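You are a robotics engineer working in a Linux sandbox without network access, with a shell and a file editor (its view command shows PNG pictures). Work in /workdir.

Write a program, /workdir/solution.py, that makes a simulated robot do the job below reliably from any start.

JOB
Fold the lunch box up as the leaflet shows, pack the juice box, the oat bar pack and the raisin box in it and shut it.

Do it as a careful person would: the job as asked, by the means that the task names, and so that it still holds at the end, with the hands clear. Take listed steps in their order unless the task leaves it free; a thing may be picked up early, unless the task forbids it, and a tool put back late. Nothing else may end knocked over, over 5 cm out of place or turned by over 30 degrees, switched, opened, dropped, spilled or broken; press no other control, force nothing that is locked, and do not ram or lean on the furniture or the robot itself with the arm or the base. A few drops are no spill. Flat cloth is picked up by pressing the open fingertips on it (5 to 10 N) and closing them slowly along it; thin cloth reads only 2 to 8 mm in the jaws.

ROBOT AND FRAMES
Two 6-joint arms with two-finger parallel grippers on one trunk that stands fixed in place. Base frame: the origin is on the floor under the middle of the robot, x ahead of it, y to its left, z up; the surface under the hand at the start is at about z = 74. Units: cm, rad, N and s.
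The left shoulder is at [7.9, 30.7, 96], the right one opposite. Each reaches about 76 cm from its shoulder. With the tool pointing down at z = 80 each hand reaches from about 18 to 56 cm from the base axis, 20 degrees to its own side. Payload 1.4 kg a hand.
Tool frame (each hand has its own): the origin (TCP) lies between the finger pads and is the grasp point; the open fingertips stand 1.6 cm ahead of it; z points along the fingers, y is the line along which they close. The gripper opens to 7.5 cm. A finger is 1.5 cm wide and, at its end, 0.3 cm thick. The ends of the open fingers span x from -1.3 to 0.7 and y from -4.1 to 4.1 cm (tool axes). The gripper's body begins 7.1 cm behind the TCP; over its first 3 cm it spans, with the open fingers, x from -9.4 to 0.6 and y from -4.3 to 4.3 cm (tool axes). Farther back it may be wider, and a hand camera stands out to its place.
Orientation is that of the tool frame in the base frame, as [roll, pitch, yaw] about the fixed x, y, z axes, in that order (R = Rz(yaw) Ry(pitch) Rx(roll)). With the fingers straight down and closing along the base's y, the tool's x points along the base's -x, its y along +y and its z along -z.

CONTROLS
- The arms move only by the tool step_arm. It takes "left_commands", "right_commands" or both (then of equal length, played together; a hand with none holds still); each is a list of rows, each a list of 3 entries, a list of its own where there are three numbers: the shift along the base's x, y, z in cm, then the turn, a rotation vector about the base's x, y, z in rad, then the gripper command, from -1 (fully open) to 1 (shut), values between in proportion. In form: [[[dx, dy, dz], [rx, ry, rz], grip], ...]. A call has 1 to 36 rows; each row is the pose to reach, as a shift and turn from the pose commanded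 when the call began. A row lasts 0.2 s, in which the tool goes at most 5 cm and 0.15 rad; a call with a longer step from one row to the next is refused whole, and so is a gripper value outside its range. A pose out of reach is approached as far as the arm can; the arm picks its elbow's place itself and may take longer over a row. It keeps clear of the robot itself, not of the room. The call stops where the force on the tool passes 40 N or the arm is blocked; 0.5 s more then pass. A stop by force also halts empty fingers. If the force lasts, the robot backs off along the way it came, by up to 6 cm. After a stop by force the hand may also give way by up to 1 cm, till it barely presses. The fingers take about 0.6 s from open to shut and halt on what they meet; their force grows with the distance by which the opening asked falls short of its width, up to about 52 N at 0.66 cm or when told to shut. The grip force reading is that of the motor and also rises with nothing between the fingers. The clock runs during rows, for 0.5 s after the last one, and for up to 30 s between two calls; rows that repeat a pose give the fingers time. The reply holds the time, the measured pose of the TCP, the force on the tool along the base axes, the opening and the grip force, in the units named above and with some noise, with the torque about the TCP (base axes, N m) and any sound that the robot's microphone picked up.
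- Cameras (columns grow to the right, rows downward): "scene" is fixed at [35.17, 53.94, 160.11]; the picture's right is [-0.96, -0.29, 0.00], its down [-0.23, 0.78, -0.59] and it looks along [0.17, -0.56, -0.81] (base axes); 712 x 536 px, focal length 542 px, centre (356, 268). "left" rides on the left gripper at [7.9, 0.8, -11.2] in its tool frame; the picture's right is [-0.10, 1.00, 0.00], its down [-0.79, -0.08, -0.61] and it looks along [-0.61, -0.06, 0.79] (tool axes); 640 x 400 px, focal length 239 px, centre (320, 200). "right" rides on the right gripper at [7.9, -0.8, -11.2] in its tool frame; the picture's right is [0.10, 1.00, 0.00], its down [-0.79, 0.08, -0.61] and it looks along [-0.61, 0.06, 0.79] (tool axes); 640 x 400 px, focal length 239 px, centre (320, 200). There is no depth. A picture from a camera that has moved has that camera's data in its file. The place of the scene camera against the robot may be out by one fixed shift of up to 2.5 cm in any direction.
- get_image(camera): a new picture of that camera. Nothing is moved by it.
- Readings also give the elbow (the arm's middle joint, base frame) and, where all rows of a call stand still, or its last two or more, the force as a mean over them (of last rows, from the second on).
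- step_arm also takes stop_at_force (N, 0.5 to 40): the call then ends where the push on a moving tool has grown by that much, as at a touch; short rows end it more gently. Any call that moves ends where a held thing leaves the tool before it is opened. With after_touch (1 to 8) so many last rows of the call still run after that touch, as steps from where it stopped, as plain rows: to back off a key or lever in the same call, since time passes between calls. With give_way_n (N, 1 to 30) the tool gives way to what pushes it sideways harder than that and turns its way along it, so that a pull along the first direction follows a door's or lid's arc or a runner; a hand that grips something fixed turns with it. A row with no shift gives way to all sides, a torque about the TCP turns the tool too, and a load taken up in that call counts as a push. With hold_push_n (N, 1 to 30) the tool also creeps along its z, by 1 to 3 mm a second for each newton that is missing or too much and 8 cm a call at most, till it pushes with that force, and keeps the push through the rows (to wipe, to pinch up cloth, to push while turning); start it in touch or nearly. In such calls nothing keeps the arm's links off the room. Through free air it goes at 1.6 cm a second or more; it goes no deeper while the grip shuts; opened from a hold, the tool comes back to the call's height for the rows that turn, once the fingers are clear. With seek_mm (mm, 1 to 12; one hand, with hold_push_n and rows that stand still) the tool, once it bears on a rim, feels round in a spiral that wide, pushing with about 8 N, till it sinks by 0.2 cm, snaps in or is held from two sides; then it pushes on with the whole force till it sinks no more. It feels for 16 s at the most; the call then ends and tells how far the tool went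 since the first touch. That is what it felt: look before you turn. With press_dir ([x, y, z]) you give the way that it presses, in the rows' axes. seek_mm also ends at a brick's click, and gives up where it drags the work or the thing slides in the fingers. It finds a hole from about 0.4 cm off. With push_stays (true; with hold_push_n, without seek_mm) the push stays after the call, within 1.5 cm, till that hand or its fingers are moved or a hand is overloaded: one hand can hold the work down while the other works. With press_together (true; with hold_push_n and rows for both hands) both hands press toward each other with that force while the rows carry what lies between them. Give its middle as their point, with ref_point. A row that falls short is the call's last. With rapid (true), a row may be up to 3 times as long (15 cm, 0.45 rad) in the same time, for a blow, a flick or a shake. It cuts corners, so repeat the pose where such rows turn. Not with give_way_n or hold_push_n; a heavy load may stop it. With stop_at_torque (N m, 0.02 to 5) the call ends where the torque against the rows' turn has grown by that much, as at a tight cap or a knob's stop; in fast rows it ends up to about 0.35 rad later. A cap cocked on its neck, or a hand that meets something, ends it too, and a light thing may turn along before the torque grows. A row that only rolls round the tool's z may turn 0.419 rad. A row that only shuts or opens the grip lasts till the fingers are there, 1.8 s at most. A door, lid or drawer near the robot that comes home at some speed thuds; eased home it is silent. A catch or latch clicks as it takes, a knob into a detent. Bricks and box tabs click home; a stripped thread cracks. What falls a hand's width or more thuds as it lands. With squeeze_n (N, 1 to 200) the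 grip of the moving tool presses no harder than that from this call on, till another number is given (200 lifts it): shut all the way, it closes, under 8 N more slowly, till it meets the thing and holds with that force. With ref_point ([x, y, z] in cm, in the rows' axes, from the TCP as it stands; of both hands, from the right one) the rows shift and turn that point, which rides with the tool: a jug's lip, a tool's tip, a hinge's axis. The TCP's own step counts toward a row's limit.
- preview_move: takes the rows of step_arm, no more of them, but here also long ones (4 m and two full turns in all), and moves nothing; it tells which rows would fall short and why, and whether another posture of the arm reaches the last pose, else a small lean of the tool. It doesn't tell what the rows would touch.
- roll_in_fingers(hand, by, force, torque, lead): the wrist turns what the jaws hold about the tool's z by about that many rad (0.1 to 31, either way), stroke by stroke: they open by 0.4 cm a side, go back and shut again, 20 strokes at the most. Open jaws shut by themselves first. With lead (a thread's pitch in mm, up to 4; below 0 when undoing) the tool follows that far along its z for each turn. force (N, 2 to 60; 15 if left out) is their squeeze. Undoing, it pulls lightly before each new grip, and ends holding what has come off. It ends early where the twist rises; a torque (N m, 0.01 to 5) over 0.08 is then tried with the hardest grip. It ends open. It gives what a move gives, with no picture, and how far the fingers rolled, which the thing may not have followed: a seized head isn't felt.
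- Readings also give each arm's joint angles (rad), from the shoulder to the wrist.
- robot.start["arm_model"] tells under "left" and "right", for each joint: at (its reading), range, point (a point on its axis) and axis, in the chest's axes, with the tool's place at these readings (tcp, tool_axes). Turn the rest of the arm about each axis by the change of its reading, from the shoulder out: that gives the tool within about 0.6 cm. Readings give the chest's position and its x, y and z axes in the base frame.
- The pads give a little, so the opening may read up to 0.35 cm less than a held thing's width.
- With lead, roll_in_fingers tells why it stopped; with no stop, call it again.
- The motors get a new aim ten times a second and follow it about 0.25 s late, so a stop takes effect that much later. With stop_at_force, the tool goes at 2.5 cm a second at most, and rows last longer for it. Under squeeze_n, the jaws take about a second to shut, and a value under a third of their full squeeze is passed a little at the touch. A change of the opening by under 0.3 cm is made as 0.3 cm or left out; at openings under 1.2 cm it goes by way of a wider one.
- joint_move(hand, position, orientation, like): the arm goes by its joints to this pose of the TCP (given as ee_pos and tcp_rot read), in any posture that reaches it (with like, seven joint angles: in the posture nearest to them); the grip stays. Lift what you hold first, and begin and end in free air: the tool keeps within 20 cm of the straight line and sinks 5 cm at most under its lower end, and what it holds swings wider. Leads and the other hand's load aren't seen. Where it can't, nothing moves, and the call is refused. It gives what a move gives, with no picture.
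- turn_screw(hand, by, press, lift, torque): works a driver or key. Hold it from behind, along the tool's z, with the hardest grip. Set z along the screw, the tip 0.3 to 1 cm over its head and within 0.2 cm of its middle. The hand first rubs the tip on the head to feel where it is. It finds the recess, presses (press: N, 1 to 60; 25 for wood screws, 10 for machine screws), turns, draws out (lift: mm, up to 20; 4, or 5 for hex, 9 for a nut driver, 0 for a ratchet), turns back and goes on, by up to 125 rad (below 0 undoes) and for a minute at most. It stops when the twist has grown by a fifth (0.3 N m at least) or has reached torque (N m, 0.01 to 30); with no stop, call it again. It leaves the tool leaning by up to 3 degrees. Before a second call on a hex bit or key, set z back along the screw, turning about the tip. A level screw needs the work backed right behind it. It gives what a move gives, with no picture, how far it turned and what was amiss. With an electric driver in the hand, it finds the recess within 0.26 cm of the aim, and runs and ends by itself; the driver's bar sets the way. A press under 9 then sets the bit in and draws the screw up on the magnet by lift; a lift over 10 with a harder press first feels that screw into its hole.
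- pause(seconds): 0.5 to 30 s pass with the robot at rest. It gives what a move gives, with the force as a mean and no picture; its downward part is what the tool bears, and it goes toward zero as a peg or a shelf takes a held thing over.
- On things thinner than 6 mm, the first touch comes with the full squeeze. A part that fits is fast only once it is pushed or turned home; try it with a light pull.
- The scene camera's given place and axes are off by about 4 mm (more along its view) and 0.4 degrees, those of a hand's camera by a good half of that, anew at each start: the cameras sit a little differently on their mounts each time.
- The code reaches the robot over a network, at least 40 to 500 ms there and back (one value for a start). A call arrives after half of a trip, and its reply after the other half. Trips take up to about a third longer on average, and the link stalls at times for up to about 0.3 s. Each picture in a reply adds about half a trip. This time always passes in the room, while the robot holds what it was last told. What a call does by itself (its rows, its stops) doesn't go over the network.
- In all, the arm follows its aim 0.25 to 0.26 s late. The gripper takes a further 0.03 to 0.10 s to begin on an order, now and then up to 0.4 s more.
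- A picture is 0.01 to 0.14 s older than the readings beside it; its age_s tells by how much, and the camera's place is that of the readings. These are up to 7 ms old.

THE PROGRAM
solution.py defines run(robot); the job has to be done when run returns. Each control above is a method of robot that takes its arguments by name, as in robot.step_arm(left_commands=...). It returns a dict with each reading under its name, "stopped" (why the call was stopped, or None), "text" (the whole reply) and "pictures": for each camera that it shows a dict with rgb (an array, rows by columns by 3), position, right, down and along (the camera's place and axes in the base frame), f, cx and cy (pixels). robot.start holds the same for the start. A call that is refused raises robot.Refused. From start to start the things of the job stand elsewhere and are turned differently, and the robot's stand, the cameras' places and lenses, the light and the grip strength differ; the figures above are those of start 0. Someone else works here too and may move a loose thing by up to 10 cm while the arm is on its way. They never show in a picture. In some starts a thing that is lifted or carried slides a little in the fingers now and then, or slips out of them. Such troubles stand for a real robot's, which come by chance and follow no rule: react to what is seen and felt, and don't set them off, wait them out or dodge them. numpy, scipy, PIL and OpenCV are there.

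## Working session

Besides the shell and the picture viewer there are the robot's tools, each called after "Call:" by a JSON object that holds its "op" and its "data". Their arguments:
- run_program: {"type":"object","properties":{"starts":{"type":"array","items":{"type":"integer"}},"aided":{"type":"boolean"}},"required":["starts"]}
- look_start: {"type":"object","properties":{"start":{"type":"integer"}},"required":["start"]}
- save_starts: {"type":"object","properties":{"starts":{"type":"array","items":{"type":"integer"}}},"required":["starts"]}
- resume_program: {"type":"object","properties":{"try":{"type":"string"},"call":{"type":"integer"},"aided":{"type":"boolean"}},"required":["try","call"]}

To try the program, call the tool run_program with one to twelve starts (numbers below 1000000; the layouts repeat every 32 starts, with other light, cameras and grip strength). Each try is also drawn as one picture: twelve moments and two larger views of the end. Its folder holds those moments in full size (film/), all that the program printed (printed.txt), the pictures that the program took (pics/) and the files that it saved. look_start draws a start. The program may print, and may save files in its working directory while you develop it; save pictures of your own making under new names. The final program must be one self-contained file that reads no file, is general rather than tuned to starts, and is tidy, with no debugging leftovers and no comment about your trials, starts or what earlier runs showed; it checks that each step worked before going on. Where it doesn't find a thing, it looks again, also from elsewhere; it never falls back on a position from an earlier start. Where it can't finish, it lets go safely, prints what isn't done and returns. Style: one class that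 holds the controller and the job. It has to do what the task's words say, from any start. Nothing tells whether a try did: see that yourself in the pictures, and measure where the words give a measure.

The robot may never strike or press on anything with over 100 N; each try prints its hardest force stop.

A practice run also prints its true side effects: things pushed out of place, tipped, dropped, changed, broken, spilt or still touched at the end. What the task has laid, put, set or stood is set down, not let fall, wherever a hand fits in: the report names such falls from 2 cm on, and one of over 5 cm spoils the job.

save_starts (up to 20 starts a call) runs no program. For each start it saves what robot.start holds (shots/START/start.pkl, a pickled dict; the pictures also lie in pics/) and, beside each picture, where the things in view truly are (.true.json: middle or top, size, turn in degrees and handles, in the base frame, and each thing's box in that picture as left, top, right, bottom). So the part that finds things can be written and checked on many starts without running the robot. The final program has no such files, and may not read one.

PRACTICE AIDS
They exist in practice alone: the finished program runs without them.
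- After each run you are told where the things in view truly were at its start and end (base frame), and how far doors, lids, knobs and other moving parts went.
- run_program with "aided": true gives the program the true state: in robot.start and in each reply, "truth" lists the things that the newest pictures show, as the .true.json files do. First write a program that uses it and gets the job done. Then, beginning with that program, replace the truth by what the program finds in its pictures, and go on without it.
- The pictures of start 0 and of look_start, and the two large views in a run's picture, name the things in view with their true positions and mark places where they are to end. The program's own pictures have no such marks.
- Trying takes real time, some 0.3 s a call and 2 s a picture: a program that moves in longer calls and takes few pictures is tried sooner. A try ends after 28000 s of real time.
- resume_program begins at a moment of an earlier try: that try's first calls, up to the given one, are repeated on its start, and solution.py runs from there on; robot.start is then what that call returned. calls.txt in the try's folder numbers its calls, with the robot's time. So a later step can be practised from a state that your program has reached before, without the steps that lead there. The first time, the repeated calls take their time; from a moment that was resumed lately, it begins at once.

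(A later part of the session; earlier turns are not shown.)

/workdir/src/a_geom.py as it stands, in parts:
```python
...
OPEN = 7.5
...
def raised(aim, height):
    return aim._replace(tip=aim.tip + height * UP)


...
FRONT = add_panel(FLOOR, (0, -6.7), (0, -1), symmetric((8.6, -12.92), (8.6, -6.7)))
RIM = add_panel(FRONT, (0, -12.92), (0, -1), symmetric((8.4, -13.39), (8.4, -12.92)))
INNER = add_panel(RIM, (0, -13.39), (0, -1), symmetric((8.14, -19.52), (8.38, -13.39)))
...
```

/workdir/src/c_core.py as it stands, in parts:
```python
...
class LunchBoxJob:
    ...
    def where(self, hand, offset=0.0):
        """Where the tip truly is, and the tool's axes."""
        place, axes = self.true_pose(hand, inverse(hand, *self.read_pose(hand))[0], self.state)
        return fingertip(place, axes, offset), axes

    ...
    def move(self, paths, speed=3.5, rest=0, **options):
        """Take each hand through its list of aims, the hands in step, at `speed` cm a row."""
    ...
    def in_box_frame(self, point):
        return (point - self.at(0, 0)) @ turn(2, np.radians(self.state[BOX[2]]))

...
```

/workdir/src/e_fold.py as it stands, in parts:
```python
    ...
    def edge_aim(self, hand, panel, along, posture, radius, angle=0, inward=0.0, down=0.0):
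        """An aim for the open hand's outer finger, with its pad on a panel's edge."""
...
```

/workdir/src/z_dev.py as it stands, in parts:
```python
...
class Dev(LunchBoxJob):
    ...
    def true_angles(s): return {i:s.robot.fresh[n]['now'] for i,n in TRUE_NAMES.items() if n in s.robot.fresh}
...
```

```bash
cd /workdir; cat > dev/f4.py <<'E'
def run(robot):
    global UNDERCUT
    j=Dev(robot,'/workdir/runs/076_start22/ck_caught.pkl'); j.use_truth=True; j.edge=19; h='right'
    def show(tag):
        j.robot.get_image(camera=h); ta=j.true_angles(); tip,ax=j.where(h,j.aim[h].offset)
        print(tag,'tip',np.round(j.in_box_frame(tip),2).tolist(),'uc %.1f'%np.degrees(np.arcsin(ax[1,2])),'F',j.reading[h+'_wrist_force'],[ta.get(k) for k in (FRONT,RIM,INNER)])
    try:
        def aim(r,a=0,P=0,down=0): return j.edge_aim(h,INNER,0,(0,0,0),r,min(a,90),P,down)._replace(opening=OPEN,offset=j.edge_aim(h,INNER,0,(0,0,0),6).offset)
        L=6.13
        for uc,P,top in ((6,11,22),(6,11,22),(3,11,22),(6,11,50)):
            UNDERCUT=uc
            j.move({h:[raised(aim(L+1),1)]})
            j.move({h:[aim(L+1,0,0,1.5),aim(L-.3,0,0,1.5),aim(L-.3,0,P,1.5)]},speed=.6)
            j.move({h:[aim(L-.3,a,P,0) for a in np.linspace(0,top,4)]},speed=.25); show('top')
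            j.move({h:[aim(L-.3,top),raised(aim(L+1.5,20),1)]},speed=1.5); show('off')
    except Failed as e: print('FAILED',e)
E
./mk f4
```

```text
(no output)
```

Call:
{"op": "resume_program", "data": {"try": "076_start22", "call": 182, "aided": true}}

```text
start 22: the program ran to its end; ended at 525 s after 24 calls; force stops 0; side effects: lunch box is still touched; picture: runs/078_start22/film.png
truly, at the start (base frame, cm): lunch box middle [38.9, 14.1, 74.1], turned 13.0 degrees; juice box middle [52.2, -18.5, 75.5], turned -35.0 degrees; lunch box inside top [38.9, 14.2, 74.2], turned 13.0 degrees; oat bar pack middle [36.4, -24.3, 74.9], turned -127.0 degrees; raisin box middle [22.9, -16.9, 75.0], turned 37.0 degrees; lunch box left side middle [27.5, 11.4, 74.1], turned to -0.0 degrees (shut 90.0, open 0.0); lunch box left front ear middle [29.6, 2.3, 74.1], turned to -0.0 degrees (shut 90.0, open 0.0); lunch box left back ear middle [25.4, 20.6, 74.1], turned to 0.0 degrees (shut 90.0, open 0.0); lunch box front wall middle [41.1, 4.5, 74.1], turned to -0.0 degrees (shut 90.0, open 0.0); lunch box back wall middle [36.7, 23.6, 74.1], turned to -0.0 degrees (shut 90.0, open 0.0); lunch box wall top middle [41.9, 1.2, 74.1], turned to -0.0 degrees (shut 90.0, open 0.0); lunch box inner wall middle [42.6, -2.0, 74.1], turned to -0.0 degrees (shut 90.0, open 0.0); lunch box right side middle [50.3, 16.7, 74.1], turned to -0.0 degrees (shut 90.0, open 0.0); lunch box left lid wing middle [24.2, 30.8, 74.1], turned to 0.0 degrees (shut 90.0, open 0.0); lunch box lid middle [34.6, 32.8, 74.1], turned to 0.0 degrees (shut 90.0, open 0.0); lunch box right front ear middle [52.4, 7.5, 74.1], turned to -0.0 degrees (shut 90.0, open 0.0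)
truly, at the end (base frame, cm): lunch box middle [38.6, 5.2, 74.1], turned 0.0 degrees; juice box middle [52.2, -18.5, 75.5], turned -35.0 degrees; lunch box inside top [38.6, 5.3, 74.2], turned 0.0 degrees; oat bar pack middle [36.4, -24.3, 74.9], turned -127.0 degrees; raisin box middle [22.9, -16.9, 75.0], turned 37.0 degrees; lunch box inner wall middle [38.6, -11.2, 74.6], turned to 6.9 degrees (shut 90.0, open 0.0); lunch box right back ear middle [44.6, 11.8, 77.5], turned to 86.2 degrees (shut 90.0, open 0.0); lunch box wall top middle [38.6, -8.0, 74.1], turned to 1.9 degrees (shut 90.0, open 0.0); lunch box back wall middle [38.6, 15.0, 74.1], turned to 0.2 degrees (shut 90.0, open 0.0); lunch box left back ear middle [32.9, 11.8, 77.2], turned to 86.6 degrees (shut 90.0, open 0.0); lunch box right side middle [47.5, 5.2, 77.2], turned to 84.1 degrees (shut 90.0, open 0.0); lunch box front wall middle [38.6, -4.6, 74.1], turned to 0.2 degrees (shut 90.0, open 0.0); lunch box left side middle [29.9, 5.2, 77.2], turned to 89.0 degrees (shut 90.0, open 0.0); lunch box right front ear middle [44.6, -1.5, 77.5], turned to 85.9 degrees (shut 90.0, open 0.0); lunch box left front ear middle [32.9, -1.5, 77.2], turned to 85.9 degrees (shut 90.0, open 0.0); lunch box lid middle [38.6, 24.5, 74.1], turned to -0.1 degrees (shut 90.0, open 0.0)
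truly, parts that move: lunch box left side turns from 90 (shut) to 0 (open) degrees: -0 at the start, -0 to 89 on the way, 89 at the end; lunch box left front ear turns from 90 (shut) to 0 (open) degrees: -0 at the start, -0 to 86 on the way, 85.9 at the end; lunch box left back ear turns from 90 (shut) to 0 (open) degrees: 0 at the start, 0 to 86.7 on the way, 86.6 at the end; lunch box front wall turns from 90 (shut) to 0 (open) degrees: -0 at the start, -0.1 to 0.5 on the way, 0.2 at the end; lunch box back wall turns from 90 (shut) to 0 (open) degrees: -0 at the start, -0 to 0.2 on the way, 0.2 at the end; lunch box wall top turns from 90 (shut) to 0 (open) degrees: -0 at the start, -0.6 to 15.4 on the way, 1.9 at the end; lunch box inner wall turns from 90 (shut) to 0 (open) degrees: -0 at the start, -0.5 to 22.8 on the way, 6.9 at the end; lunch box right side turns from 90 (shut) to 0 (open) degrees: -0 at the start, -0 to 84.1 on the way, 84.1 at the end
top tip [-0.13, -18.73, 1.19] uc 6.3 F [-0.3, -9.8, -0.1] [-0.0, 5.7, 6.0]
off tip [0.12, -20.68, 3.42] uc 5.6 F [1.6, 1.8, -1.4] [0.0, 0.8, 1.0]
top tip [-0.19, -18.65, 1.25] uc 6.6 F [0.8, -10.3, 1.2] [-0.0, 6.9, 7.4]
off tip [-0.0, -20.68, 3.41] uc 5.6 F [-2.6, -0.1, 0.0] [-0.0, 1.1, 1.3]
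top tip [-0.12, -18.54, 1.47] uc 3.4 F [-0.9, -9.6, 0.4] [-0.1, 8.6, 9.2]
off tip [0.17, -20.72, 3.38] uc 2.3 F [1.8, 1.0, -1.2] [0.1, 1.0, 1.2]
top tip [-0.24, -17.61, 3.27] uc 4.7 F [-2.0, -6.7, 3.0] [-0.1, 15.4, 22.8]
off tip [0.06, -20.7, 3.41] uc 5.6 F [1.6, 0.3, -0.4] [0.2, 1.9, 6.9]
```

```bash
cd /workdir; wc -l src/*.py; cat src/a_geom.py
```

```text
  277 src/a_geom.py
  136 src/b_vis.py
  323 src/c_core.py
   23 src/d_job.py
  368 src/e_fold.py
   50 src/z_dev.py
 1177 total
"""Fold the lunch box, pack the three snacks in it and shut it.

Lengths are in cm. The box frame has its origin in the middle of the box's floor,
u across the blank, v towards the lid and w up. The hands' readings are off by
several degrees, so one Kalman filter estimates the arms' errors, the box's place
and its crease angles from pictures, and all moves are given in true coordinates.
"""
import re
from collections import namedtuple
from contextlib import suppress
from functools import partial
from itertools import product

import cv2
import numpy as np
from scipy.spatial.distance import cdist
from scipy.spatial.transform import Rotation

TABLE = 74.0
UP = np.array([0.0, 0.0, 1.0])
HANDS = ("left", "right")

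# ---------------------------------------------------------------- arms

SIGN = {"left": 1, "right": -1}
OTHER = {"left": "right", "right": "left"}
JOINT_LOW = np.array([-2.583, -1.536, 0.035, -1.536, 0.035, -2.059])
JOINT_HIGH = np.array([3.019, 2.059, 3.054, 1.536, 3.107, 2.059])
STIFFNESS = np.array([8000, 8000, 8000, 1000, 1000, 1000])  # N cm / rad
FRICTION_LAG = np.radians([0.2, 0.3, 0.2, 0.18, 0.2, 0.2])
UPPER_ARM, FOREARM, FOREARM_BEND = 26.4, np.hypot(24.5, 6.0), np.arctan2(6.0, 24.5)
FLANGE = np.array([[0.0, 0, 1], [0, 1, 0], [-1, 0, 0]])
TIP = np.array([-0.1, 0.0, 1.6])  # the end of the fingers in the tool frame
OPEN = 7.5
MOST_GIVE = 11.0  # an arm that trails its command by much more counts as blocked
SLIDE_PRESS = 5.0
UNDERCUT = 6.0
MIDDLE = 5.5  # v of the middle of the flat blank

NO_PUSH = np.zeros(3)

# Where the tip is to be, the tool's axes, the opening asked for and the force that the tip exerts.
# The tip is the point of the hand that lies at `offset` (tool frame) from the middle of the fingers' ends.
Aim = namedtuple("Aim", "tip axes opening push offset", defaults=(0.0, NO_PUSH, np.zeros(3)))
ACROSS = np.array([0.0, 1.0, 0.0])  # the line along which the fingers close


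def raised(aim, height):
    return aim._replace(tip=aim.tip + height * UP)


def turn(axis, angle):
    c, s = np.cos(angle), np.sin(angle)
    i, j = (axis + 1) % 3, (axis + 2) % 3
    matrix = np.eye(3)
    matrix[i, i], matrix[i, j], matrix[j, i], matrix[j, j] = c, -s, s, c
    return matrix


def matrix_of(rotvec):
    return Rotation.from_rotvec(rotvec).as_matrix()


def rotvec_of(matrix):
    return Rotation.from_matrix(matrix).as_rotvec()


def heading(degrees):
    return np.array([np.cos(np.radians(degrees)), np.sin(np.radians(degrees)), 0.0])


def bearing(vector):
    return np.degrees(np.arctan2(vector[1], vector[0]))


def wrap(degrees, period=360):
    return (degrees + period / 2) % period - period / 2


def shoulder(hand):
    return np.array([6.0, 30.0 * SIGN[hand], 96.0])


def leaning(towards, lean):
    return matrix_of(np.cross(heading(towards), UP) * np.radians(lean))


def tool_axes(facing, towards=0.0, lean=0.0):
    """The hand's camera looks along the bearing `facing`; the fingers point down, leaning `towards`."""
    return leaning(towards, lean) @ turn(2, np.radians(facing)) @ np.diag([-1.0, 1, -1])


def chain(hand, q):
    """The places of the shoulder, the elbow, the two wrist joints and the TCP, and the tool's axes."""
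    s = SIGN[hand]
    axes = turn(2, -s * q[0])
    places = [shoulder(hand) + 2 * axes[:, 0]]
    for angle, link in ((q[1], (0, 0, UPPER_ARM)), (q[2] - np.pi / 2, (24.5, 0, 6)), (q[3], (7.4, 0, 0))):
        axes = axes @ turn(1, angle)
        places.append(places[-1] + axes @ link)
    axes = axes @ turn(2, s * (q[4] - np.pi / 2)) @ turn(0, -s * q[5])
    return places + [places[-1] + axes @ (16.63, 0, -4.4)], axes @ FLANGE


def forward(hand, q):
    places, axes = chain(hand, q)
    return places[-1], axes


def fingertip(place, axes, offset=0.0):
    return place + axes @ (TIP + offset)


def tcp_of(aim):
    return aim.tip - fingertip(0, aim.axes, aim.offset)


def inverse(hand, place, axes):
    """The joint angles for a pose of the TCP, and how many cm of reach are to spare."""
    s = SIGN[hand]
    wrist = place - axes @ (4.4, 0, 16.63) - shoulder(hand)
    swing = np.arctan2(wrist[1], wrist[0])
    local = turn(2, -swing) @ axes @ FLANGE.T
    pitch, yaw = np.arctan2(-local[2, 0], local[0, 0]), np.arcsin(np.clip(local[1, 0], -1, 1))
    rest = (turn(1, pitch) @ turn(2, yaw)).T @ local
    out, up = np.hypot(*wrist[:2]) - 2 - 7.4 * np.cos(pitch), wrist[2] + 7.4 * np.sin(pitch)
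    spare = UPPER_ARM + FOREARM - np.hypot(out, up)
    span = UPPER_ARM + FOREARM - max(spare, 0.05)
    lift = np.arccos(np.clip((UPPER_ARM**2 + span**2 - FOREARM**2) / (2 * UPPER_ARM * span), -1, 1))
    elbow = np.arccos(np.clip((UPPER_ARM**2 + FOREARM**2 - span**2) / (2 * UPPER_ARM * FOREARM), -1, 1))
    q1, q2 = np.pi / 2 - np.arctan2(up, out) - lift, np.pi - elbow + FOREARM_BEND
    roll = np.arctan2(rest[2, 1], rest[1, 1])
    return np.array([-s * swing, q1, q2, pitch - q1 - q2 + np.pi / 2, np.pi / 2 + s * yaw, -s * roll]), spare


def clear_of_trunk(hand, place, axes):
    """Whether the hand and its camera keep off the shoulder and the plate that it stands on."""
    camera, body, wrist = place + np.array([(8.2, 0, -12), (-4.4, 0, -8), (-4.4, 0, -16.6)]) @ axes.T
    from_plate = [np.linalg.norm(np.maximum(0, (p[0] - 17, abs(p[1]) - 42.6, abs(p[2] - 82.1) - 4.6))) for p in (camera, body, place)]
    from_shoulder = np.linalg.norm(camera - shoulder(hand)), np.linalg.norm((wrist - shoulder(hand))[:2])
    return (np.r_[from_plate, from_shoulder] > (2.4, 7.7, 2.4, 10.2, 14.8)).all()


# The gripper as spheres (x, y, z, radius in the tool frame); a finger's y counts from its pad.
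FINGER = np.array([(x, 0.6 * r, 1.6 - h, r) for h, flare, r in ((0.4, -0.6, 0.4), (2, -2.3, 0.5), (4, -4.2, 0.8), (6, -8.4, 1.2)) for x in np.linspace(0, flare, 1 + int(h))])
PALM = np.array(
    [(x, y, -8, 1.6) for x in (-8, -4.4, -1) for y in (-3, 0, 3)] + [(-4.4, 0, z, 3.3) for z in (-11.5, -14.5)] + [(x, 0, -12, 1.6) for x in (1, 3.5, 6)] + [(8.2, 0, -12, 2.2)]
)


def spheres(hand, aim):
    """The hand and the forearm as spheres; those of the arm include the margin that the robot keeps."""
    gripper = np.vstack([PALM] + [(FINGER + (0, aim.opening / 2, 0, 0)) * (1, s, 1, 1) for s in (-1, 1)])
    gripper[:, :3] = gripper[:, :3] @ aim.axes.T + tcp_of(aim)
    _, elbow, bend, wrist, _ = chain(hand, inverse(hand, tcp_of(aim), aim.axes)[0])[0]
    across = np.cross(wrist - bend, np.cross(UP, wrist - shoulder(hand)))
    motor = wrist + np.outer((-3, 0, 3.6), across / np.linalg.norm(across))
    return np.vstack([gripper, np.c_[np.vstack([motor, np.linspace(elbow, bend, 7)]), np.full(10, 5.5)]])


def gap_between(a, b):
    return (cdist(a[:, :3], b[:, :3]) - a[:, 3:] - b[:, 3]).min()


def behind(balls, points, eye):
    """Which points are hidden from `eye` by one of the spheres."""
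    balls = balls[np.linalg.norm(balls[:, :3] - eye, axis=1) > balls[:, 3] + 4]
    rays, centres = points - eye, balls[:, :3] - eye
    part = np.clip(rays @ centres.T / (rays**2).sum(1)[:, None], 0, 1)
    return (np.linalg.norm(part[..., None] * rays[:, None] - centres, axis=2) < balls[:, 3] + 0.2).any(1)


def jacobian(function, x, step=1e-4):
    at = function(x)
    return np.array([(function(x + d) - at) / step for d in np.eye(len(x)) * step]).T


# ---------------------------------------------------------------- the blank

Panel = namedtuple("Panel", "parent hinge outward outline")
PANELS = []


def add_panel(parent, hinge, outward, outline, su=1, sv=1):
    flip = np.array([su, sv], float)
    PANELS.append(Panel(parent, hinge * flip, outward * flip, outline * flip))
    return len(PANELS) - 1


def symmetric(*half):
    return list(half) + [(-u, v) for u, v in half[::-1]]


FLOOR = add_panel(None, (0, 0), (0, 1), symmetric((8.6, -6.7), (8.6, 6.7)))
SIDE = {s: add_panel(FLOOR, (8.6, 0), (1, 0), [(8.6, -6.47), (14.8, -6.47), (14.8, 6.47), (8.6, 6.47)], s) for s in (-1, 1)}
EAR = {
    (s, t): add_panel(SIDE[s], (0, 6.47), (0, 1), [(8.8, 6.47), (14.68, 6.47), (14.68, 10.45), (13.7, 12.4), (8.8, 12.4)], s, t)
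    for s in (-1, 1)
    for t in (-1, 1)
}
FRONT = add_panel(FLOOR, (0, -6.7), (0, -1), symmetric((8.6, -12.92), (8.6, -6.7)))
RIM = add_panel(FRONT, (0, -12.92), (0, -1), symmetric((8.4, -13.39), (8.4, -12.92)))
INNER = add_panel(RIM, (0, -13.39), (0, -1), symmetric((8.14, -19.52), (8.38, -13.39)))
BACK = add_panel(FLOOR, (0, 6.7), (0, 1), symmetric((8.6, 6.7), (8.6, 12.91)))
LID = add_panel(BACK, (0, 12.91), (0, 1), symmetric((8.25, 12.91), (8.25, 25.61)))
WING_OUTLINE = [(8.25, 13.3), (9.4, 13.6), (11.01, 15), (12.48, 17), (13.77, 19.7), (13.77, 23.2), (8.25, 25.3)]
WING = {s: add_panel(LID, (8.25, 0), (1, 0), WING_OUTLINE, s) for s in (-1, 1)}
FLAP = add_panel(LID, (0, 25.61), (0, 1), symmetric((7.88, 25.61), (6.65, 31.2)))

# Rolling the inner wall over: the front wall's angle, the roll, the outer finger's place (v, w) and the push.
ROLL = [(78, 70, (-9.3, 4), 1), (82, 85, (-8.7, 3.5), 2), (85, 100, (-8.2, 3.3), 2), (87, 115, (-8, 3.2), 2), (88, 130, (-7.6, 2.8), 2), (89, 145, (-7.3, 2.5), 2), (90, 160, (-7, 2.2), 1)]


def panel_frames(angles):
    """For each panel the turn and shift that carry it from the flat blank to its folded place."""
    turns, shifts = np.tile(np.eye(3), (len(PANELS), 1, 1)), np.tile([0, 0, 0.08], (len(PANELS), 1))
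    for i, (parent, hinge, (a, b), _) in enumerate(PANELS[1:], 1):
        cross, angle, hinge = np.array([[0, 0, -a], [0, 0, -b], [a, b, 0]]), np.radians(angles[i]), np.append(hinge, 0)
        fold = np.eye(3) + np.sin(angle) * cross + (1 - np.cos(angle)) * cross @ cross
        turns[i], shifts[i] = turns[parent] @ fold, shifts[parent] + turns[parent] @ (hinge - fold @ hinge)
    return turns, shifts


def sample_outlines(spacing=0.6):
    """Points on the panels' edges (panel, is a crease, u, v, along, inward), and each panel's bounding lines."""
    samples, bounds = [], []
    for i, panel in enumerate(PANELS):
        lines = []
        for a, b in zip(panel.outline, np.roll(panel.outline, -1, 0)):
            length = np.linalg.norm(b - a)
            along = (b - a) / length
            inward = np.array([-along[1], along[0]])
            inward *= np.sign(inward @ (panel.outline.mean(0) - a))
            lines.append([*inward, -inward @ a])
            creases = [k for k, p in enumerate(PANELS) if k and i in (k, p.parent) and np.abs((np.array([a, b]) - p.hinge) @ p.outward).max() < 0.01]
            count = max(1, int(length / spacing))
            if creases in ([], [i]):
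                samples += [[i, len(creases), *(a + (b - a) * (k + 0.5) / count), *along, *inward] for k in range(count)]
        bounds.append(np.array(lines))
    samples += [[FLOOR, 0, s * u, -6.25, 1, 0, 0, 0] for s in (-1, 1) for u in np.arange(3.2, 6.4, 0.4)]  # the tabs' slots
    return np.array(samples), bounds


SAMPLES, PANEL_BOUNDS = sample_outlines()
SAMPLE_PANEL = SAMPLES[:, 0].astype(int)


def folded_samples(angles):
    turns, shifts = panel_frames(angles)
    plane = turns[SAMPLE_PANEL][:, :, :2]
    return np.einsum("nij,nj->ni", plane, SAMPLES[:, 2:4]) + shifts[SAMPLE_PANEL], np.einsum("nij,nj->ni", plane, SAMPLES[:, 4:6])


def in_sight(angles, points, eye):
    """Which samples show as an edge from `eye`: not on a flat crease and not behind another panel."""
    shown = (SAMPLES[:, 1] == 0) | (np.abs(angles[SAMPLE_PANEL]) > 30)
    distance = np.linalg.norm(points - eye, axis=1)
    for i, (axes, shift, bounds) in enumerate(zip(*panel_frames(angles), PANEL_BOUNDS)):
        e, p = (eye - shift) @ axes, (points - shift) @ axes
        part = e[2] / (e[2] - p[:, 2] + 1e-9)
        hit = e[:2] + part[:, None] * (p[:, :2] - e[:2])
        inside = (hit @ bounds[:, :2].T + bounds[:, 2]).min(1) > -0.03
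        shown &= ~(inside & (part > 0) & ((1 - part) * distance > 0.35) & (SAMPLE_PANEL != i))
    return shown


def gap_to_card(balls, angles):
    """The least distance from spheres (box frame) to the panels that stand off the table."""
    gaps = [np.inf]
    for axes, shift, bounds, panel in zip(*panel_frames(angles), PANEL_BOUNDS, PANELS):
        if (panel.outline @ axes[2, :2] + shift[2]).max() > 1:
            p = (balls[:, :3] - shift) @ axes
            beyond = np.maximum(0, -(p[:, :2] @ bounds[:, :2].T + bounds[:, 2]).min(1))
            gaps.append((np.hypot(beyond, p[:, 2]) - balls[:, 3]).min())
    return min(gaps)
```

```bash
cd /workdir; cat src/b_vis.py src/c_core.py
```

```text
# ---------------------------------------------------------------- pictures

# A picture with its camera's place, axes (right, down, along), focal length and centre.
View = namedtuple("View", "rgb eye axes focal centre")
TABLE_WARMTH, TABLE_GREENNESS = -0.2, 0.05


def project(view, points):
    local = (points - view.eye) @ view.axes
    return local[..., :2] / np.maximum(local[..., 2:], 1.0) * view.focal + view.centre


def read_at(image, pixels):
    pixels = pixels.astype(np.float32)
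    return cv2.remap(image, pixels[..., 0], pixels[..., 1], cv2.INTER_LINEAR)


def blur(image, sigma):
    return cv2.GaussianBlur(image.astype(np.float32), (0, 0), sigma)


def grow(mask, size):
    return cv2.dilate(mask.astype(np.uint8), np.ones((size, size))) > 0


def tints(rgb, sigma):
    """Warmth (red against blue), greenness and lightness, all as logarithms."""
    red, green, blue = np.log(blur(rgb, sigma) + 10).transpose(2, 0, 1)
    return red - blue, green - (red + blue) / 2, (red + green + blue) / 3


def white_balance(rgb):
    """The gains that give the table, the bluest large thing in a picture, a standard colour."""
    warmth, greenness, light = tints(rgb, 3)
    lit = light > np.log(60)
    table = lit & (warmth < np.percentile(warmth[lit], 3) + 0.08)
    warm, green = TABLE_WARMTH - np.median(warmth[table]), TABLE_GREENNESS - np.median(greenness[table])
    return np.exp([warm / 2, green, -warm / 2]).astype(np.float32)


def search_box(view, angles, xs, ys, yaws):
    """The pose, out of a grid, at which the most free edges have card inside and table outside; and that share."""
    warmth = tints(view.rgb, 1.5)[0]
    card = np.clip((warmth - 0.25) / 0.15, 0, 1) - np.clip((0.02 - warmth) / 0.1, 0, 1)
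    free = np.flatnonzero(SAMPLES[:, 1] == 0)[::3]
    points, inward = folded_samples(angles)[0][free], (panel_frames(angles)[0][SAMPLE_PANEL[free]][:, :, :2] @ SAMPLES[free, 6:8, None])[..., 0]
    places = np.array([(x, y, TABLE) for x in xs for y in ys])
    scores = []
    for yaw in yaws:
        inside, outside = (read_at(card, project(view, places[:, None] + (points + d * inward) @ turn(2, np.radians(yaw)).T)) for d in (1.5, -1.5))
        scores.append((inside - outside + np.minimum(inside, 0)).mean(1) / 2)
    k, i = np.unravel_index(np.argmax(scores), np.shape(scores))
    return np.append(places[i, :2], yaws[k]), scores[k][i]


def edge_maps(rgb):
    """Edge direction (as a doubled angle), edge strength, how far to trust it, and where the grippers are not."""
    warmth, _, light = tints(rgb, 0.7)
    tensor = 0
    for channel in (light, 0.6 * warmth):
        gx, gy = cv2.Scharr(channel, -1, 1, 0) / 32, cv2.Scharr(channel, -1, 0, 1) / 32
        tensor = tensor + np.dstack([gx * gx - gy * gy, 2 * gx * gy])
    tensor = blur(tensor, 1.0)
    energy = np.linalg.norm(tensor, axis=2) + 1e-12
    gripper = (light < np.log(85)) & (np.abs(blur(warmth, 1.5) - 0.05) < 0.16)
    clear = ~grow(~grow(~gripper, 5), 9)
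    trust = energy / (energy + 0.025**2) * clear * grow(blur(warmth, 1.0) > 0.27, 7)
    return tensor / energy[..., None], np.sqrt(energy), trust.astype(np.float32), clear.astype(np.float32)


Fit = namedtuple("Fit", "change information matched expected")


def fit_box(view, angles, cov, hands):
    """Fit the folded outline to a picture taken from `view` (box frame); the spheres `hands` hide parts of it.

    The unknowns, with the prior `cov`, are the camera's turn and shift and the change of each crease.
    Returns them with their information matrix, and each panel's matched and expected edge points.
    """
    direction, strength, trust, clear = edge_maps(view.rgb)
    rng, prior = np.random.default_rng(0), np.linalg.inv(cov)

    def edges(x):
        moved = view._replace(eye=view.eye + x[3:6], axes=matrix_of(x[:3]) @ view.axes)
        points, along = folded_samples(angles + x[6:])
        pixels = project(moved, points)
        return pixels, project(moved, points + 0.3 * along) - pixels, points

    def linearise(x):
        pixels, along, points = edges(x)
        length = np.linalg.norm(along, axis=1)
        keep = in_sight(angles + x[6:], points, view.eye + x[3:6]) & ~behind(hands, points, view.eye) & (length > 0.25)
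        keep &= ((pixels > 2) & (pixels < np.array(trust.shape[::-1]) - 3)).all(1)
        normal = (along[keep] / length[keep, None])[:, ::-1] * [1, -1]
        slope = jacobian(lambda y: (edges(y)[0][keep] * normal).sum(1), x, 1e-3)
        doubled = np.c_[normal[:, 0] ** 2 - normal[:, 1] ** 2, 2 * normal[:, 0] * normal[:, 1]]
        return pixels[keep], normal, doubled[:, None], slope, keep

    x, spread = np.zeros(len(cov)), cov
    for sigma in (7, 5, 4, 3, 2):  # coarse: sample the unknowns on ever sharper edge maps
        pixels, normal, doubled, slope, keep = linearise(x)
        if len(pixels) < 20:
            return None
        across = pixels[:, None] + np.arange(-60, 61)[:, None] * normal[:, None]
        profile = (read_at(blur(direction * trust[..., None], sigma) * sigma / 2, across) * doubled).sum(2)
        mean = np.zeros(len(x))
        for _ in range(3):
            tries = mean + rng.standard_normal((1500, len(x))) @ np.linalg.cholesky(spread).T
            score = profile[np.arange(len(pixels)), np.clip(np.rint(tries @ slope.T).astype(int) + 60, 0, 120)].sum(1)
            best = tries[np.argsort(((x + tries) @ prior * (x + tries)).sum(1) - score)[:100]]
            mean, spread = best[:30].mean(0), 0.8 * np.cov(best.T) + 0.25 * spread
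        x = x + mean
    offsets = np.arange(-8, 8.1, 0.5)
    for reach in (5, 4, 3, 2.5, 2, 2):  # fine: robust least squares on the nearest edges
        pixels, normal, doubled, slope, keep = linearise(x)
        if len(pixels) < 20:
            return None
        across = pixels[:, None] + offsets[:, None] * normal[:, None]
        edge, aligned = read_at(strength, across), np.clip((read_at(direction, across) * doubled).sum(2), 0, 1)
        peak = (edge >= np.roll(edge, 1, 1)) & (edge > np.roll(edge, -1, 1)) & (np.abs(offsets) < 8)
        score = read_at(trust, across) * aligned**3 * peak * np.exp(-0.5 * (offsets / reach) ** 2)
        rows, k = np.arange(len(pixels)), score.argmax(1)
        before, at, after = edge[rows, k - 1], edge[rows, k], edge[rows, k + 1]
        miss = offsets[k] + 0.25 * np.clip((before - after) / np.minimum(before - 2 * at + after, -1e-9), -1, 1)
        step = np.zeros(len(x))
        for _ in range(4):
            weight = score[rows, k] / (1 + (2.5 * (miss - slope @ step) / reach) ** 2) / 2.5**2
            information = slope.T @ (slope * weight[:, None])
            step = np.linalg.solve(information + prior, slope.T @ (weight * miss) - prior @ x)
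        x = x + step
    matched = (score[rows, k] > 0.3) & (np.abs(miss - slope @ step) < 1.6)
    expected = matched | ((read_at(clear, pixels[None])[0] > 0.5) & (SAMPLES[keep, 1] == 0))
    fit_box.debug = (edges(x)[0][keep], matched, expected)
    return Fit(x, information, *(np.bincount(SAMPLE_PANEL[keep], m, len(PANELS)) for m in (matched, expected)))


# ---------------------------------------------------------------- the filter's state

SPREADS = []


def add_state(*spreads):
    SPREADS.extend(spreads)
    return np.arange(len(SPREADS) - len(spreads), len(SPREADS))


BOX = add_state(2.0, 2.0, 4.0)  # x, y and the turn in degrees
CREASES = add_state(*[0.3] * len(PANELS))  # degrees
OFFSETS = {h: add_state(*np.radians([0.5, 0.7, 0.7, 3.5, 1.5, 2.5])) for h in HANDS}  # true joints less their readings
SHIFT = {h: add_state(0.4, 0.3, 0.6) for h in HANDS}
LOCAL = {h: add_state(0.007, 0.007, 0.007, 0.15, 0.15, 0.15) for h in HANDS}  # what holds only near one posture
MOUNT = {h: add_state(0.004, 0.004, 0.004, 0.2, 0.2, 0.2) for h in HANDS}  # a camera's turn and shift
MOUNT["scene"] = add_state(0.006, 0.006, 0.006, 1.2, 1.2, 1.2)
SPREADS = np.array(SPREADS)


class Failed(Exception):
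    """A step could not be done."""


class LunchBoxJob:
    carrying = False
    sounds = ""

    def __init__(self, robot):
        self.robot = robot
        self.reading = robot.start
        self.state, self.cov = np.zeros(len(SPREADS)), np.diag(SPREADS**2)
        self.aim, self.sent, self.joints, self.lag, self.camera_in_tool, self.pictured_at = {}, {}, {}, {}, {}, {}
        self.gains = {camera: white_balance(picture["rgb"]) for camera, picture in robot.start["pictures"].items()}
        for hand in HANDS:
            self.take_over(hand, OPEN)
            place, axes = self.sent[hand]
            view = self.view_of(robot.start["pictures"][hand])
            self.camera_in_tool[hand] = (view.eye - place) @ axes, axes.T @ view.axes
            self.pictured_at[hand] = self.joints[hand]

    # ------------------------------------------------------------ moving

    def true_pose(self, hand, joints, state):
        place, axes = forward(hand, joints + state[OFFSETS[hand]])
        return place + self.hand_shift(hand, state), matrix_of(state[LOCAL[hand][:3]]) @ axes

    @staticmethod
    def hand_shift(hand, state):
        """A wrist offset barely moves the TCP with the arm straight ahead, hence the term in x."""
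        return state[SHIFT[hand]] + state[LOCAL[hand][3:]] + (27 * state[OFFSETS[hand][3]], 0, -0.45)

    def joints_for(self, hand, aim):
        place = tcp_of(aim) - self.hand_shift(hand, self.state)
        joints, spare = inverse(hand, place, matrix_of(-self.state[LOCAL[hand][:3]]) @ aim.axes)
        return joints - self.state[OFFSETS[hand]], spare

    def can_reach(self, hand, aim):
        joints, spare = self.joints_for(hand, aim)
        in_range = (joints > JOINT_LOW + 0.04).all() and (joints < JOINT_HIGH - 0.04).all()
        return spare > 1.0 and in_range and clear_of_trunk(hand, *forward(hand, joints))

    def read_pose(self, hand):
        return np.array(self.reading[hand + "_ee_pos"]), Rotation.from_euler("xyz", self.reading[hand + "_tcp_rot"]).as_matrix()

    def where(self, hand, offset=0.0):
        """Where the tip truly is, and the tool's axes."""
        place, axes = self.true_pose(hand, inverse(hand, *self.read_pose(hand))[0], self.state)
        return fingertip(place, axes, offset), axes

    def take_over(self, hand, opening):
        """Go on from where the hand has come to rest."""
        self.sent[hand] = self.read_pose(hand)
        self.joints[hand], self.lag[hand] = inverse(hand, *self.sent[hand])[0], np.zeros(6)
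        self.aim[hand] = Aim(*self.where(hand), opening)

    def between(self, hand, start, end, count):
        """Aims on the straight line to `end`; the tool turns as the joints would turn it."""
        a, b = (inverse(hand, tcp_of(aim), aim.axes)[0] for aim in (start, end))
        aims = []
        for part in np.arange(1, count) / count:
            mixed = Aim(*(p + (q - p) * part for p, q in zip(start, end)))
            aims.append(mixed._replace(axes=forward(hand, a + (b - a) * part)[1]))
        return aims + [end]

    def rows_needed(self, hand, start, end, speed):
        axes = [start.axes] + [aim.axes for aim in self.between(hand, start, end, 4)]
        swing = 4 * max(np.linalg.norm(rotvec_of(b @ a.T)) for a, b in zip(axes, axes[1:]))
        needs = np.linalg.norm(tcp_of(end) - tcp_of(start)) / speed, swing / 0.12, abs(end.opening - start.opening) / 2.5, np.linalg.norm(end.push - start.push) / (3 * min(speed, 2))
        return max(1, int(np.ceil(max(needs))))

    def command_for(self, hand, aim):
        """The pose to send: past the aim by the joints' friction, and by their give under the wanted push."""
        joints = self.joints_for(hand, aim)[0]
        self.lag[hand] = np.clip(self.lag[hand] + joints - self.joints[hand], -FRICTION_LAG, FRICTION_LAG)
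        self.joints[hand] = joints
        if aim.push.any():
            slope = jacobian(lambda q: fingertip(*forward(hand, q), aim.offset), joints)
            give = aim.push @ slope / STIFFNESS
            joints = joints + give * min(1, MOST_GIVE / np.linalg.norm(slope @ give))
        return forward(hand, np.clip(joints + self.lag[hand], JOINT_LOW, JOINT_HIGH))

    def move(self, paths, speed=3.5, rest=0, **options):
        """Take each hand through its list of aims, the hands in step, at `speed` cm a row."""
        aims = {hand: [self.aim[hand]] for hand in paths}
        for k in range(max(map(len, paths.values()))):
            ends = {hand: path[min(k, len(path) - 1)] for hand, path in paths.items()}
            count = max(self.rows_needed(hand, aims[hand][-1], end, speed) for hand, end in ends.items())
            for hand, end in ends.items():
                aims[hand] += self.between(hand, aims[hand][-1], end, count)
        rows = [dict(zip(aims, row)) for row in zip(*aims.values())][1:]
        rows = [{hand: (*self.command_for(hand, aim), aim) for hand, aim in row.items()} for row in rows + rows[-1:] * rest]
        while rows:
            rows = self.short_steps(rows)
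            rows = rows[self.send(rows[:36], options) :]

    def short_steps(self, rows):
        """The rows of poses, with more put in wherever a step is longer than the robot allows."""
        result, last = [], self.sent
        for row in rows:
            steps = {h: (row[h][0] - last[h][0], rotvec_of(row[h][1] @ last[h][1].T)) for h in row}
            count = int(max(max(np.linalg.norm(shift) / 4.9, np.linalg.norm(spin) / 0.148) for shift, spin in steps.values())) + 1
            for part in np.arange(1, count + 1) / count:
                result.append({h: (last[h][0] + part * shift, matrix_of(part * spin) @ last[h][1], row[h][2]) for h, (shift, spin) in steps.items()})
            last = row
        return result

    def send(self, rows, options):
        """Play the rows and tell how many were done. Card that springs from between the fingers is no reason to stop."""
        calls = {}
        for hand in rows[0]:
            origin, origin_axes = self.sent[hand]
            calls[hand + "_commands"] = [
                [(place - origin).tolist(), rotvec_of(axes @ origin_axes.T).tolist(), float(1 - 2 * aim.opening / OPEN)]
                for place, axes, aim in (row[hand] for row in rows)
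            ]
        self.reading = self.robot.step_arm(**calls, **options)
        self.sounds += self.reading.get("heard", "")
        stopped = self.reading["stopped"]
        trouble = stopped or next((key for key in self.reading if "out of reach" in key), "")
        row = re.search(r"row (\d+)", trouble)
        done = min(len(rows), int(row.group(1))) if row else len(rows)
        for hand, (place, axes, aim) in rows[done - 1].items():
            self.sent[hand], self.aim[hand] = (place, axes), aim
        idle = {hand: [aim] for hand, aim in self.aim.items() if hand not in rows[0] and aim.push.any()}
        for hand in HANDS if stopped else rows[0] if trouble else ():
            self.take_over(hand, self.aim[hand].opening)
        if trouble and (self.carrying or "left the tool" not in trouble):
            raise Failed(trouble)
        if stopped and idle:  # a stop also ends the other hand's push
            self.move(idle, speed=2)
        return done

    def wait(self, seconds):
        for part in np.diff(np.r_[np.arange(0, seconds, 30), seconds]):
            self.reading = self.robot.pause(seconds=float(max(part, 0.5)))

    def route(self, hand, end, height):
        """The aims that take a hand up to `height` above the table, across and down to `end`."""
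        start = self.aim[hand]._replace(push=NO_PUSH)
        over = [aim._replace(tip=np.append(aim.tip[:2], max(aim.tip[2], TABLE + height)), push=NO_PUSH) for aim in (start, end)]
        return [start, *over, end]

    # ------------------------------------------------------------ the box's frame

    @property
    def angles(self):
        return self.state[CREASES]

    def at(self, u, v, w=0.0):
        x, y, yaw = self.state[BOX]
        return turn(2, np.radians(yaw)) @ (u, v, w) + (x, y, TABLE)

    def in_box_frame(self, point):
        return (point - self.at(0, 0)) @ turn(2, np.radians(self.state[BOX[2]]))

    def balls(self, hand, aim):
        balls = spheres(hand, aim)
        return np.c_[self.in_box_frame(balls[:, :3]), balls[:, 3]]

    def pose(self, hand, spot, facing, towards=0.0, lean=0.0, opening=0.0, push=NO_PUSH):
        """An aim given in the box's frame."""
        yaw = self.state[BOX[2]]
        return self.within_reach(hand, Aim(self.at(*spot), tool_axes(facing + yaw, towards + yaw, lean), opening, turn(2, np.radians(yaw)) @ push))

    def within_reach(self, hand, aim):
        """The aim, with the fingers leaning as far as the arm needs to get there: outward, or off the trunk."""
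        for lean, towards in product(range(0, 70, 2), (bearing(aim.tip - shoulder(hand)), 180)):
            leant = aim._replace(axes=leaning(towards, lean) @ aim.axes)
            if self.can_reach(hand, leant):
                return leant
        raise Failed(f"the {hand} hand cannot reach {aim.tip.round(1)}")

    def travel(self, hand, end, height=9, **options):
        """Bring a hand to `end` by the way that keeps clearest of the other arm and the card."""
        other, routes = self.balls(OTHER[hand], self.aim[OTHER[hand]]), []
        for rise, aside in product((0, -4, 4, 9), (0, 8)):
            start, up, over, _ = self.route(hand, end, height + rise)
            routes.append([start, up, over._replace(tip=over.tip + (0, aside * SIGN[hand], 0)), end])

        def room(route):
            aims = [aim for a, b in zip(route[1:], route[2:]) for aim in self.between(hand, a, b, 8)]
            if not all(self.can_reach(hand, aim) for aim in aims):
                return -np.inf
            balls = np.vstack([self.balls(hand, aim) for aim in aims])
            return min(gap_between(balls, other), gap_to_card(balls, self.angles) + 2.5, 3.5)

        self.move({hand: max(routes, key=room)}, **options)

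    # ------------------------------------------------------------ looking

    @staticmethod
    def view_of(picture):
        axes = np.array([picture["right"], picture["down"], picture["along"]], float).T
        u, _, vt = np.linalg.svd(axes)
        return View(picture["rgb"], np.array(picture["position"], float), u @ vt, picture["f"], np.array([picture["cx"], picture["cy"]]) - 0.5)

    def picture(self, camera):
        """A new picture, with its camera where the readings put it."""
        view = self.view_of(self.robot.get_image(camera=camera)["pictures"][camera])
        view = view._replace(rgb=view.rgb * self.gains[camera])
        if camera in HANDS:
            joints = self.joints_behind(camera, view)
            kept = np.exp(-np.linalg.norm(joints - self.pictured_at[camera]) / 0.7)
            self.pictured_at[camera], local = joints, LOCAL[camera]
            self.state[local] *= kept
            self.cov[local] *= kept
            self.cov[:, local] *= kept
            self.cov[local, local] += (1 - kept**2) * SPREADS[local] ** 2
        return view

    def joints_behind(self, hand, view):
        eye, axes = self.camera_in_tool[hand]
        tool = view.axes @ axes.T
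        return inverse(hand, view.eye - tool @ eye, tool)[0]

    def corrected(self, camera, view, state):
        """The view with its camera where it truly is."""
        mount = state[MOUNT[camera]]
        if camera == "scene":
            return view._replace(eye=view.eye + mount[3:], axes=matrix_of(mount[:3]) @ view.axes)
        eye, axes = self.camera_in_tool[camera]
        place, tool = self.true_pose(camera, self.joints_behind(camera, view), state)
        return view._replace(eye=place + tool @ (eye + mount[3:]), axes=tool @ matrix_of(mount[:3]) @ axes)

    def seen_from_box(self, camera, view, state):
        view, box = self.corrected(camera, view, state), turn(2, np.radians(state[BOX[2]]))
        return view._replace(eye=(view.eye - (*state[BOX[:2]], TABLE)) @ box, axes=box.T @ view.axes)

    def absorb(self, slope, change, information):
        """Update the filter from the fitted `change` of quantities that depend on the state by `slope`."""
        cov = slope @ self.cov @ slope.T
        gain = self.cov @ slope.T @ np.linalg.inv(cov)
        self.state += gain @ change
        self.cov -= gain @ (cov - np.linalg.inv(np.linalg.inv(cov) + information)) @ gain.T
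        self.cov = (self.cov + self.cov.T) / 2

    def expect(self, index, value, spread):
        """Forget what is known of some entries of the state in favour of a guess."""
        self.state[index] = value
        self.cov[index], self.cov[:, index] = 0, 0
        self.cov[index, index] = np.square(spread)

    def loosen(self, shift, spin):
        """The box may have slid by about `shift` cm and `spin` degrees."""
        self.cov[BOX, BOX] += np.square([shift, shift, spin])

    def fit_view(self, camera, view):
        """The fit of the box to a picture, how its unknowns depend on the state, and how well it matches (0 to 1)."""
        seen = self.seen_from_box(camera, view, self.state)

        def unknowns(state):
            other = self.seen_from_box(camera, view, state)
            return np.r_[rotvec_of(other.axes @ seen.axes.T), other.eye, state[CREASES]]

        slope = jacobian(unknowns, self.state)
        cov = slope @ self.cov @ slope.T
        fit = fit_box(seen, self.angles, cov, np.vstack([self.balls(hand, self.aim[hand])[:-10] for hand in HANDS]))
        if fit is None or fit.change @ np.linalg.solve(cov, fit.change) > 45:
            return None, None, 0.0
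        return fit, slope, fit.matched.sum() / max(fit.expected.sum(), 50)

    def measure(self, camera, view):
        """Update the filter from a picture. If the box isn't where it was, search round there for it."""
        fit, slope, match = self.fit_view(camera, view)
        if match < 0.75:
            state, cov = self.state.copy(), self.cov.copy()
            grid = [state[i] + np.arange(-span, span + 1, step) for i, span, step in zip(BOX, (14, 14, 44), (2, 2, 4))]
            self.expect(BOX, search_box(self.corrected(camera, view, state), self.angles, *grid)[0], (1.5, 1.5, 3.5))
            anew = self.fit_view(camera, view)
            if anew[2] > max(match + 0.1, 0.65):
                fit, slope, match = anew
            else:
                self.state, self.cov = state, cov
        if match < 0.6:
            return None
        self.absorb(slope, fit.change, fit.information)
        return fit

    def look(self, camera):
        return self.measure(camera, self.picture(camera))

    def find_fingertips(self, hand, views):
        """Calibrate a hand camera's mount on the tips of the open fingers, dark in all of `views`."""
        brightest = np.max([view.rgb.mean(2) for view in views], 0)
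        eye, axes = self.camera_in_tool[hand]

        def tips(state):
            mount = state[MOUNT[hand]]
            view = views[0]._replace(eye=eye + mount[3:], axes=matrix_of(mount[:3]) @ axes)
            return project(view, np.array([[0.53, -3.97, 1.6], [0.53, 3.97, 1.6]])).ravel()

        found = []
        for column, row in np.rint(tips(self.state)).astype(int).reshape(2, 2):
            window = brightest[row - 16 : row + 24, column - 16 : column + 17]
            dark = window < (np.percentile(window, 5) + np.median(window)) / 2
            top = np.argmax(dark.sum(1) >= 2)
            found += [column - 16 + np.nonzero(dark[top : top + 4])[1].mean(), row - 16 + top]
        miss, slope = found - tips(self.state), jacobian(tips, self.state)
        if np.abs(miss).max() < 15:
            cov = slope @ self.cov @ slope.T
            self.absorb(slope, cov @ np.linalg.solve(cov + 0.5 * np.eye(4), miss), 2 * np.eye(4))
```

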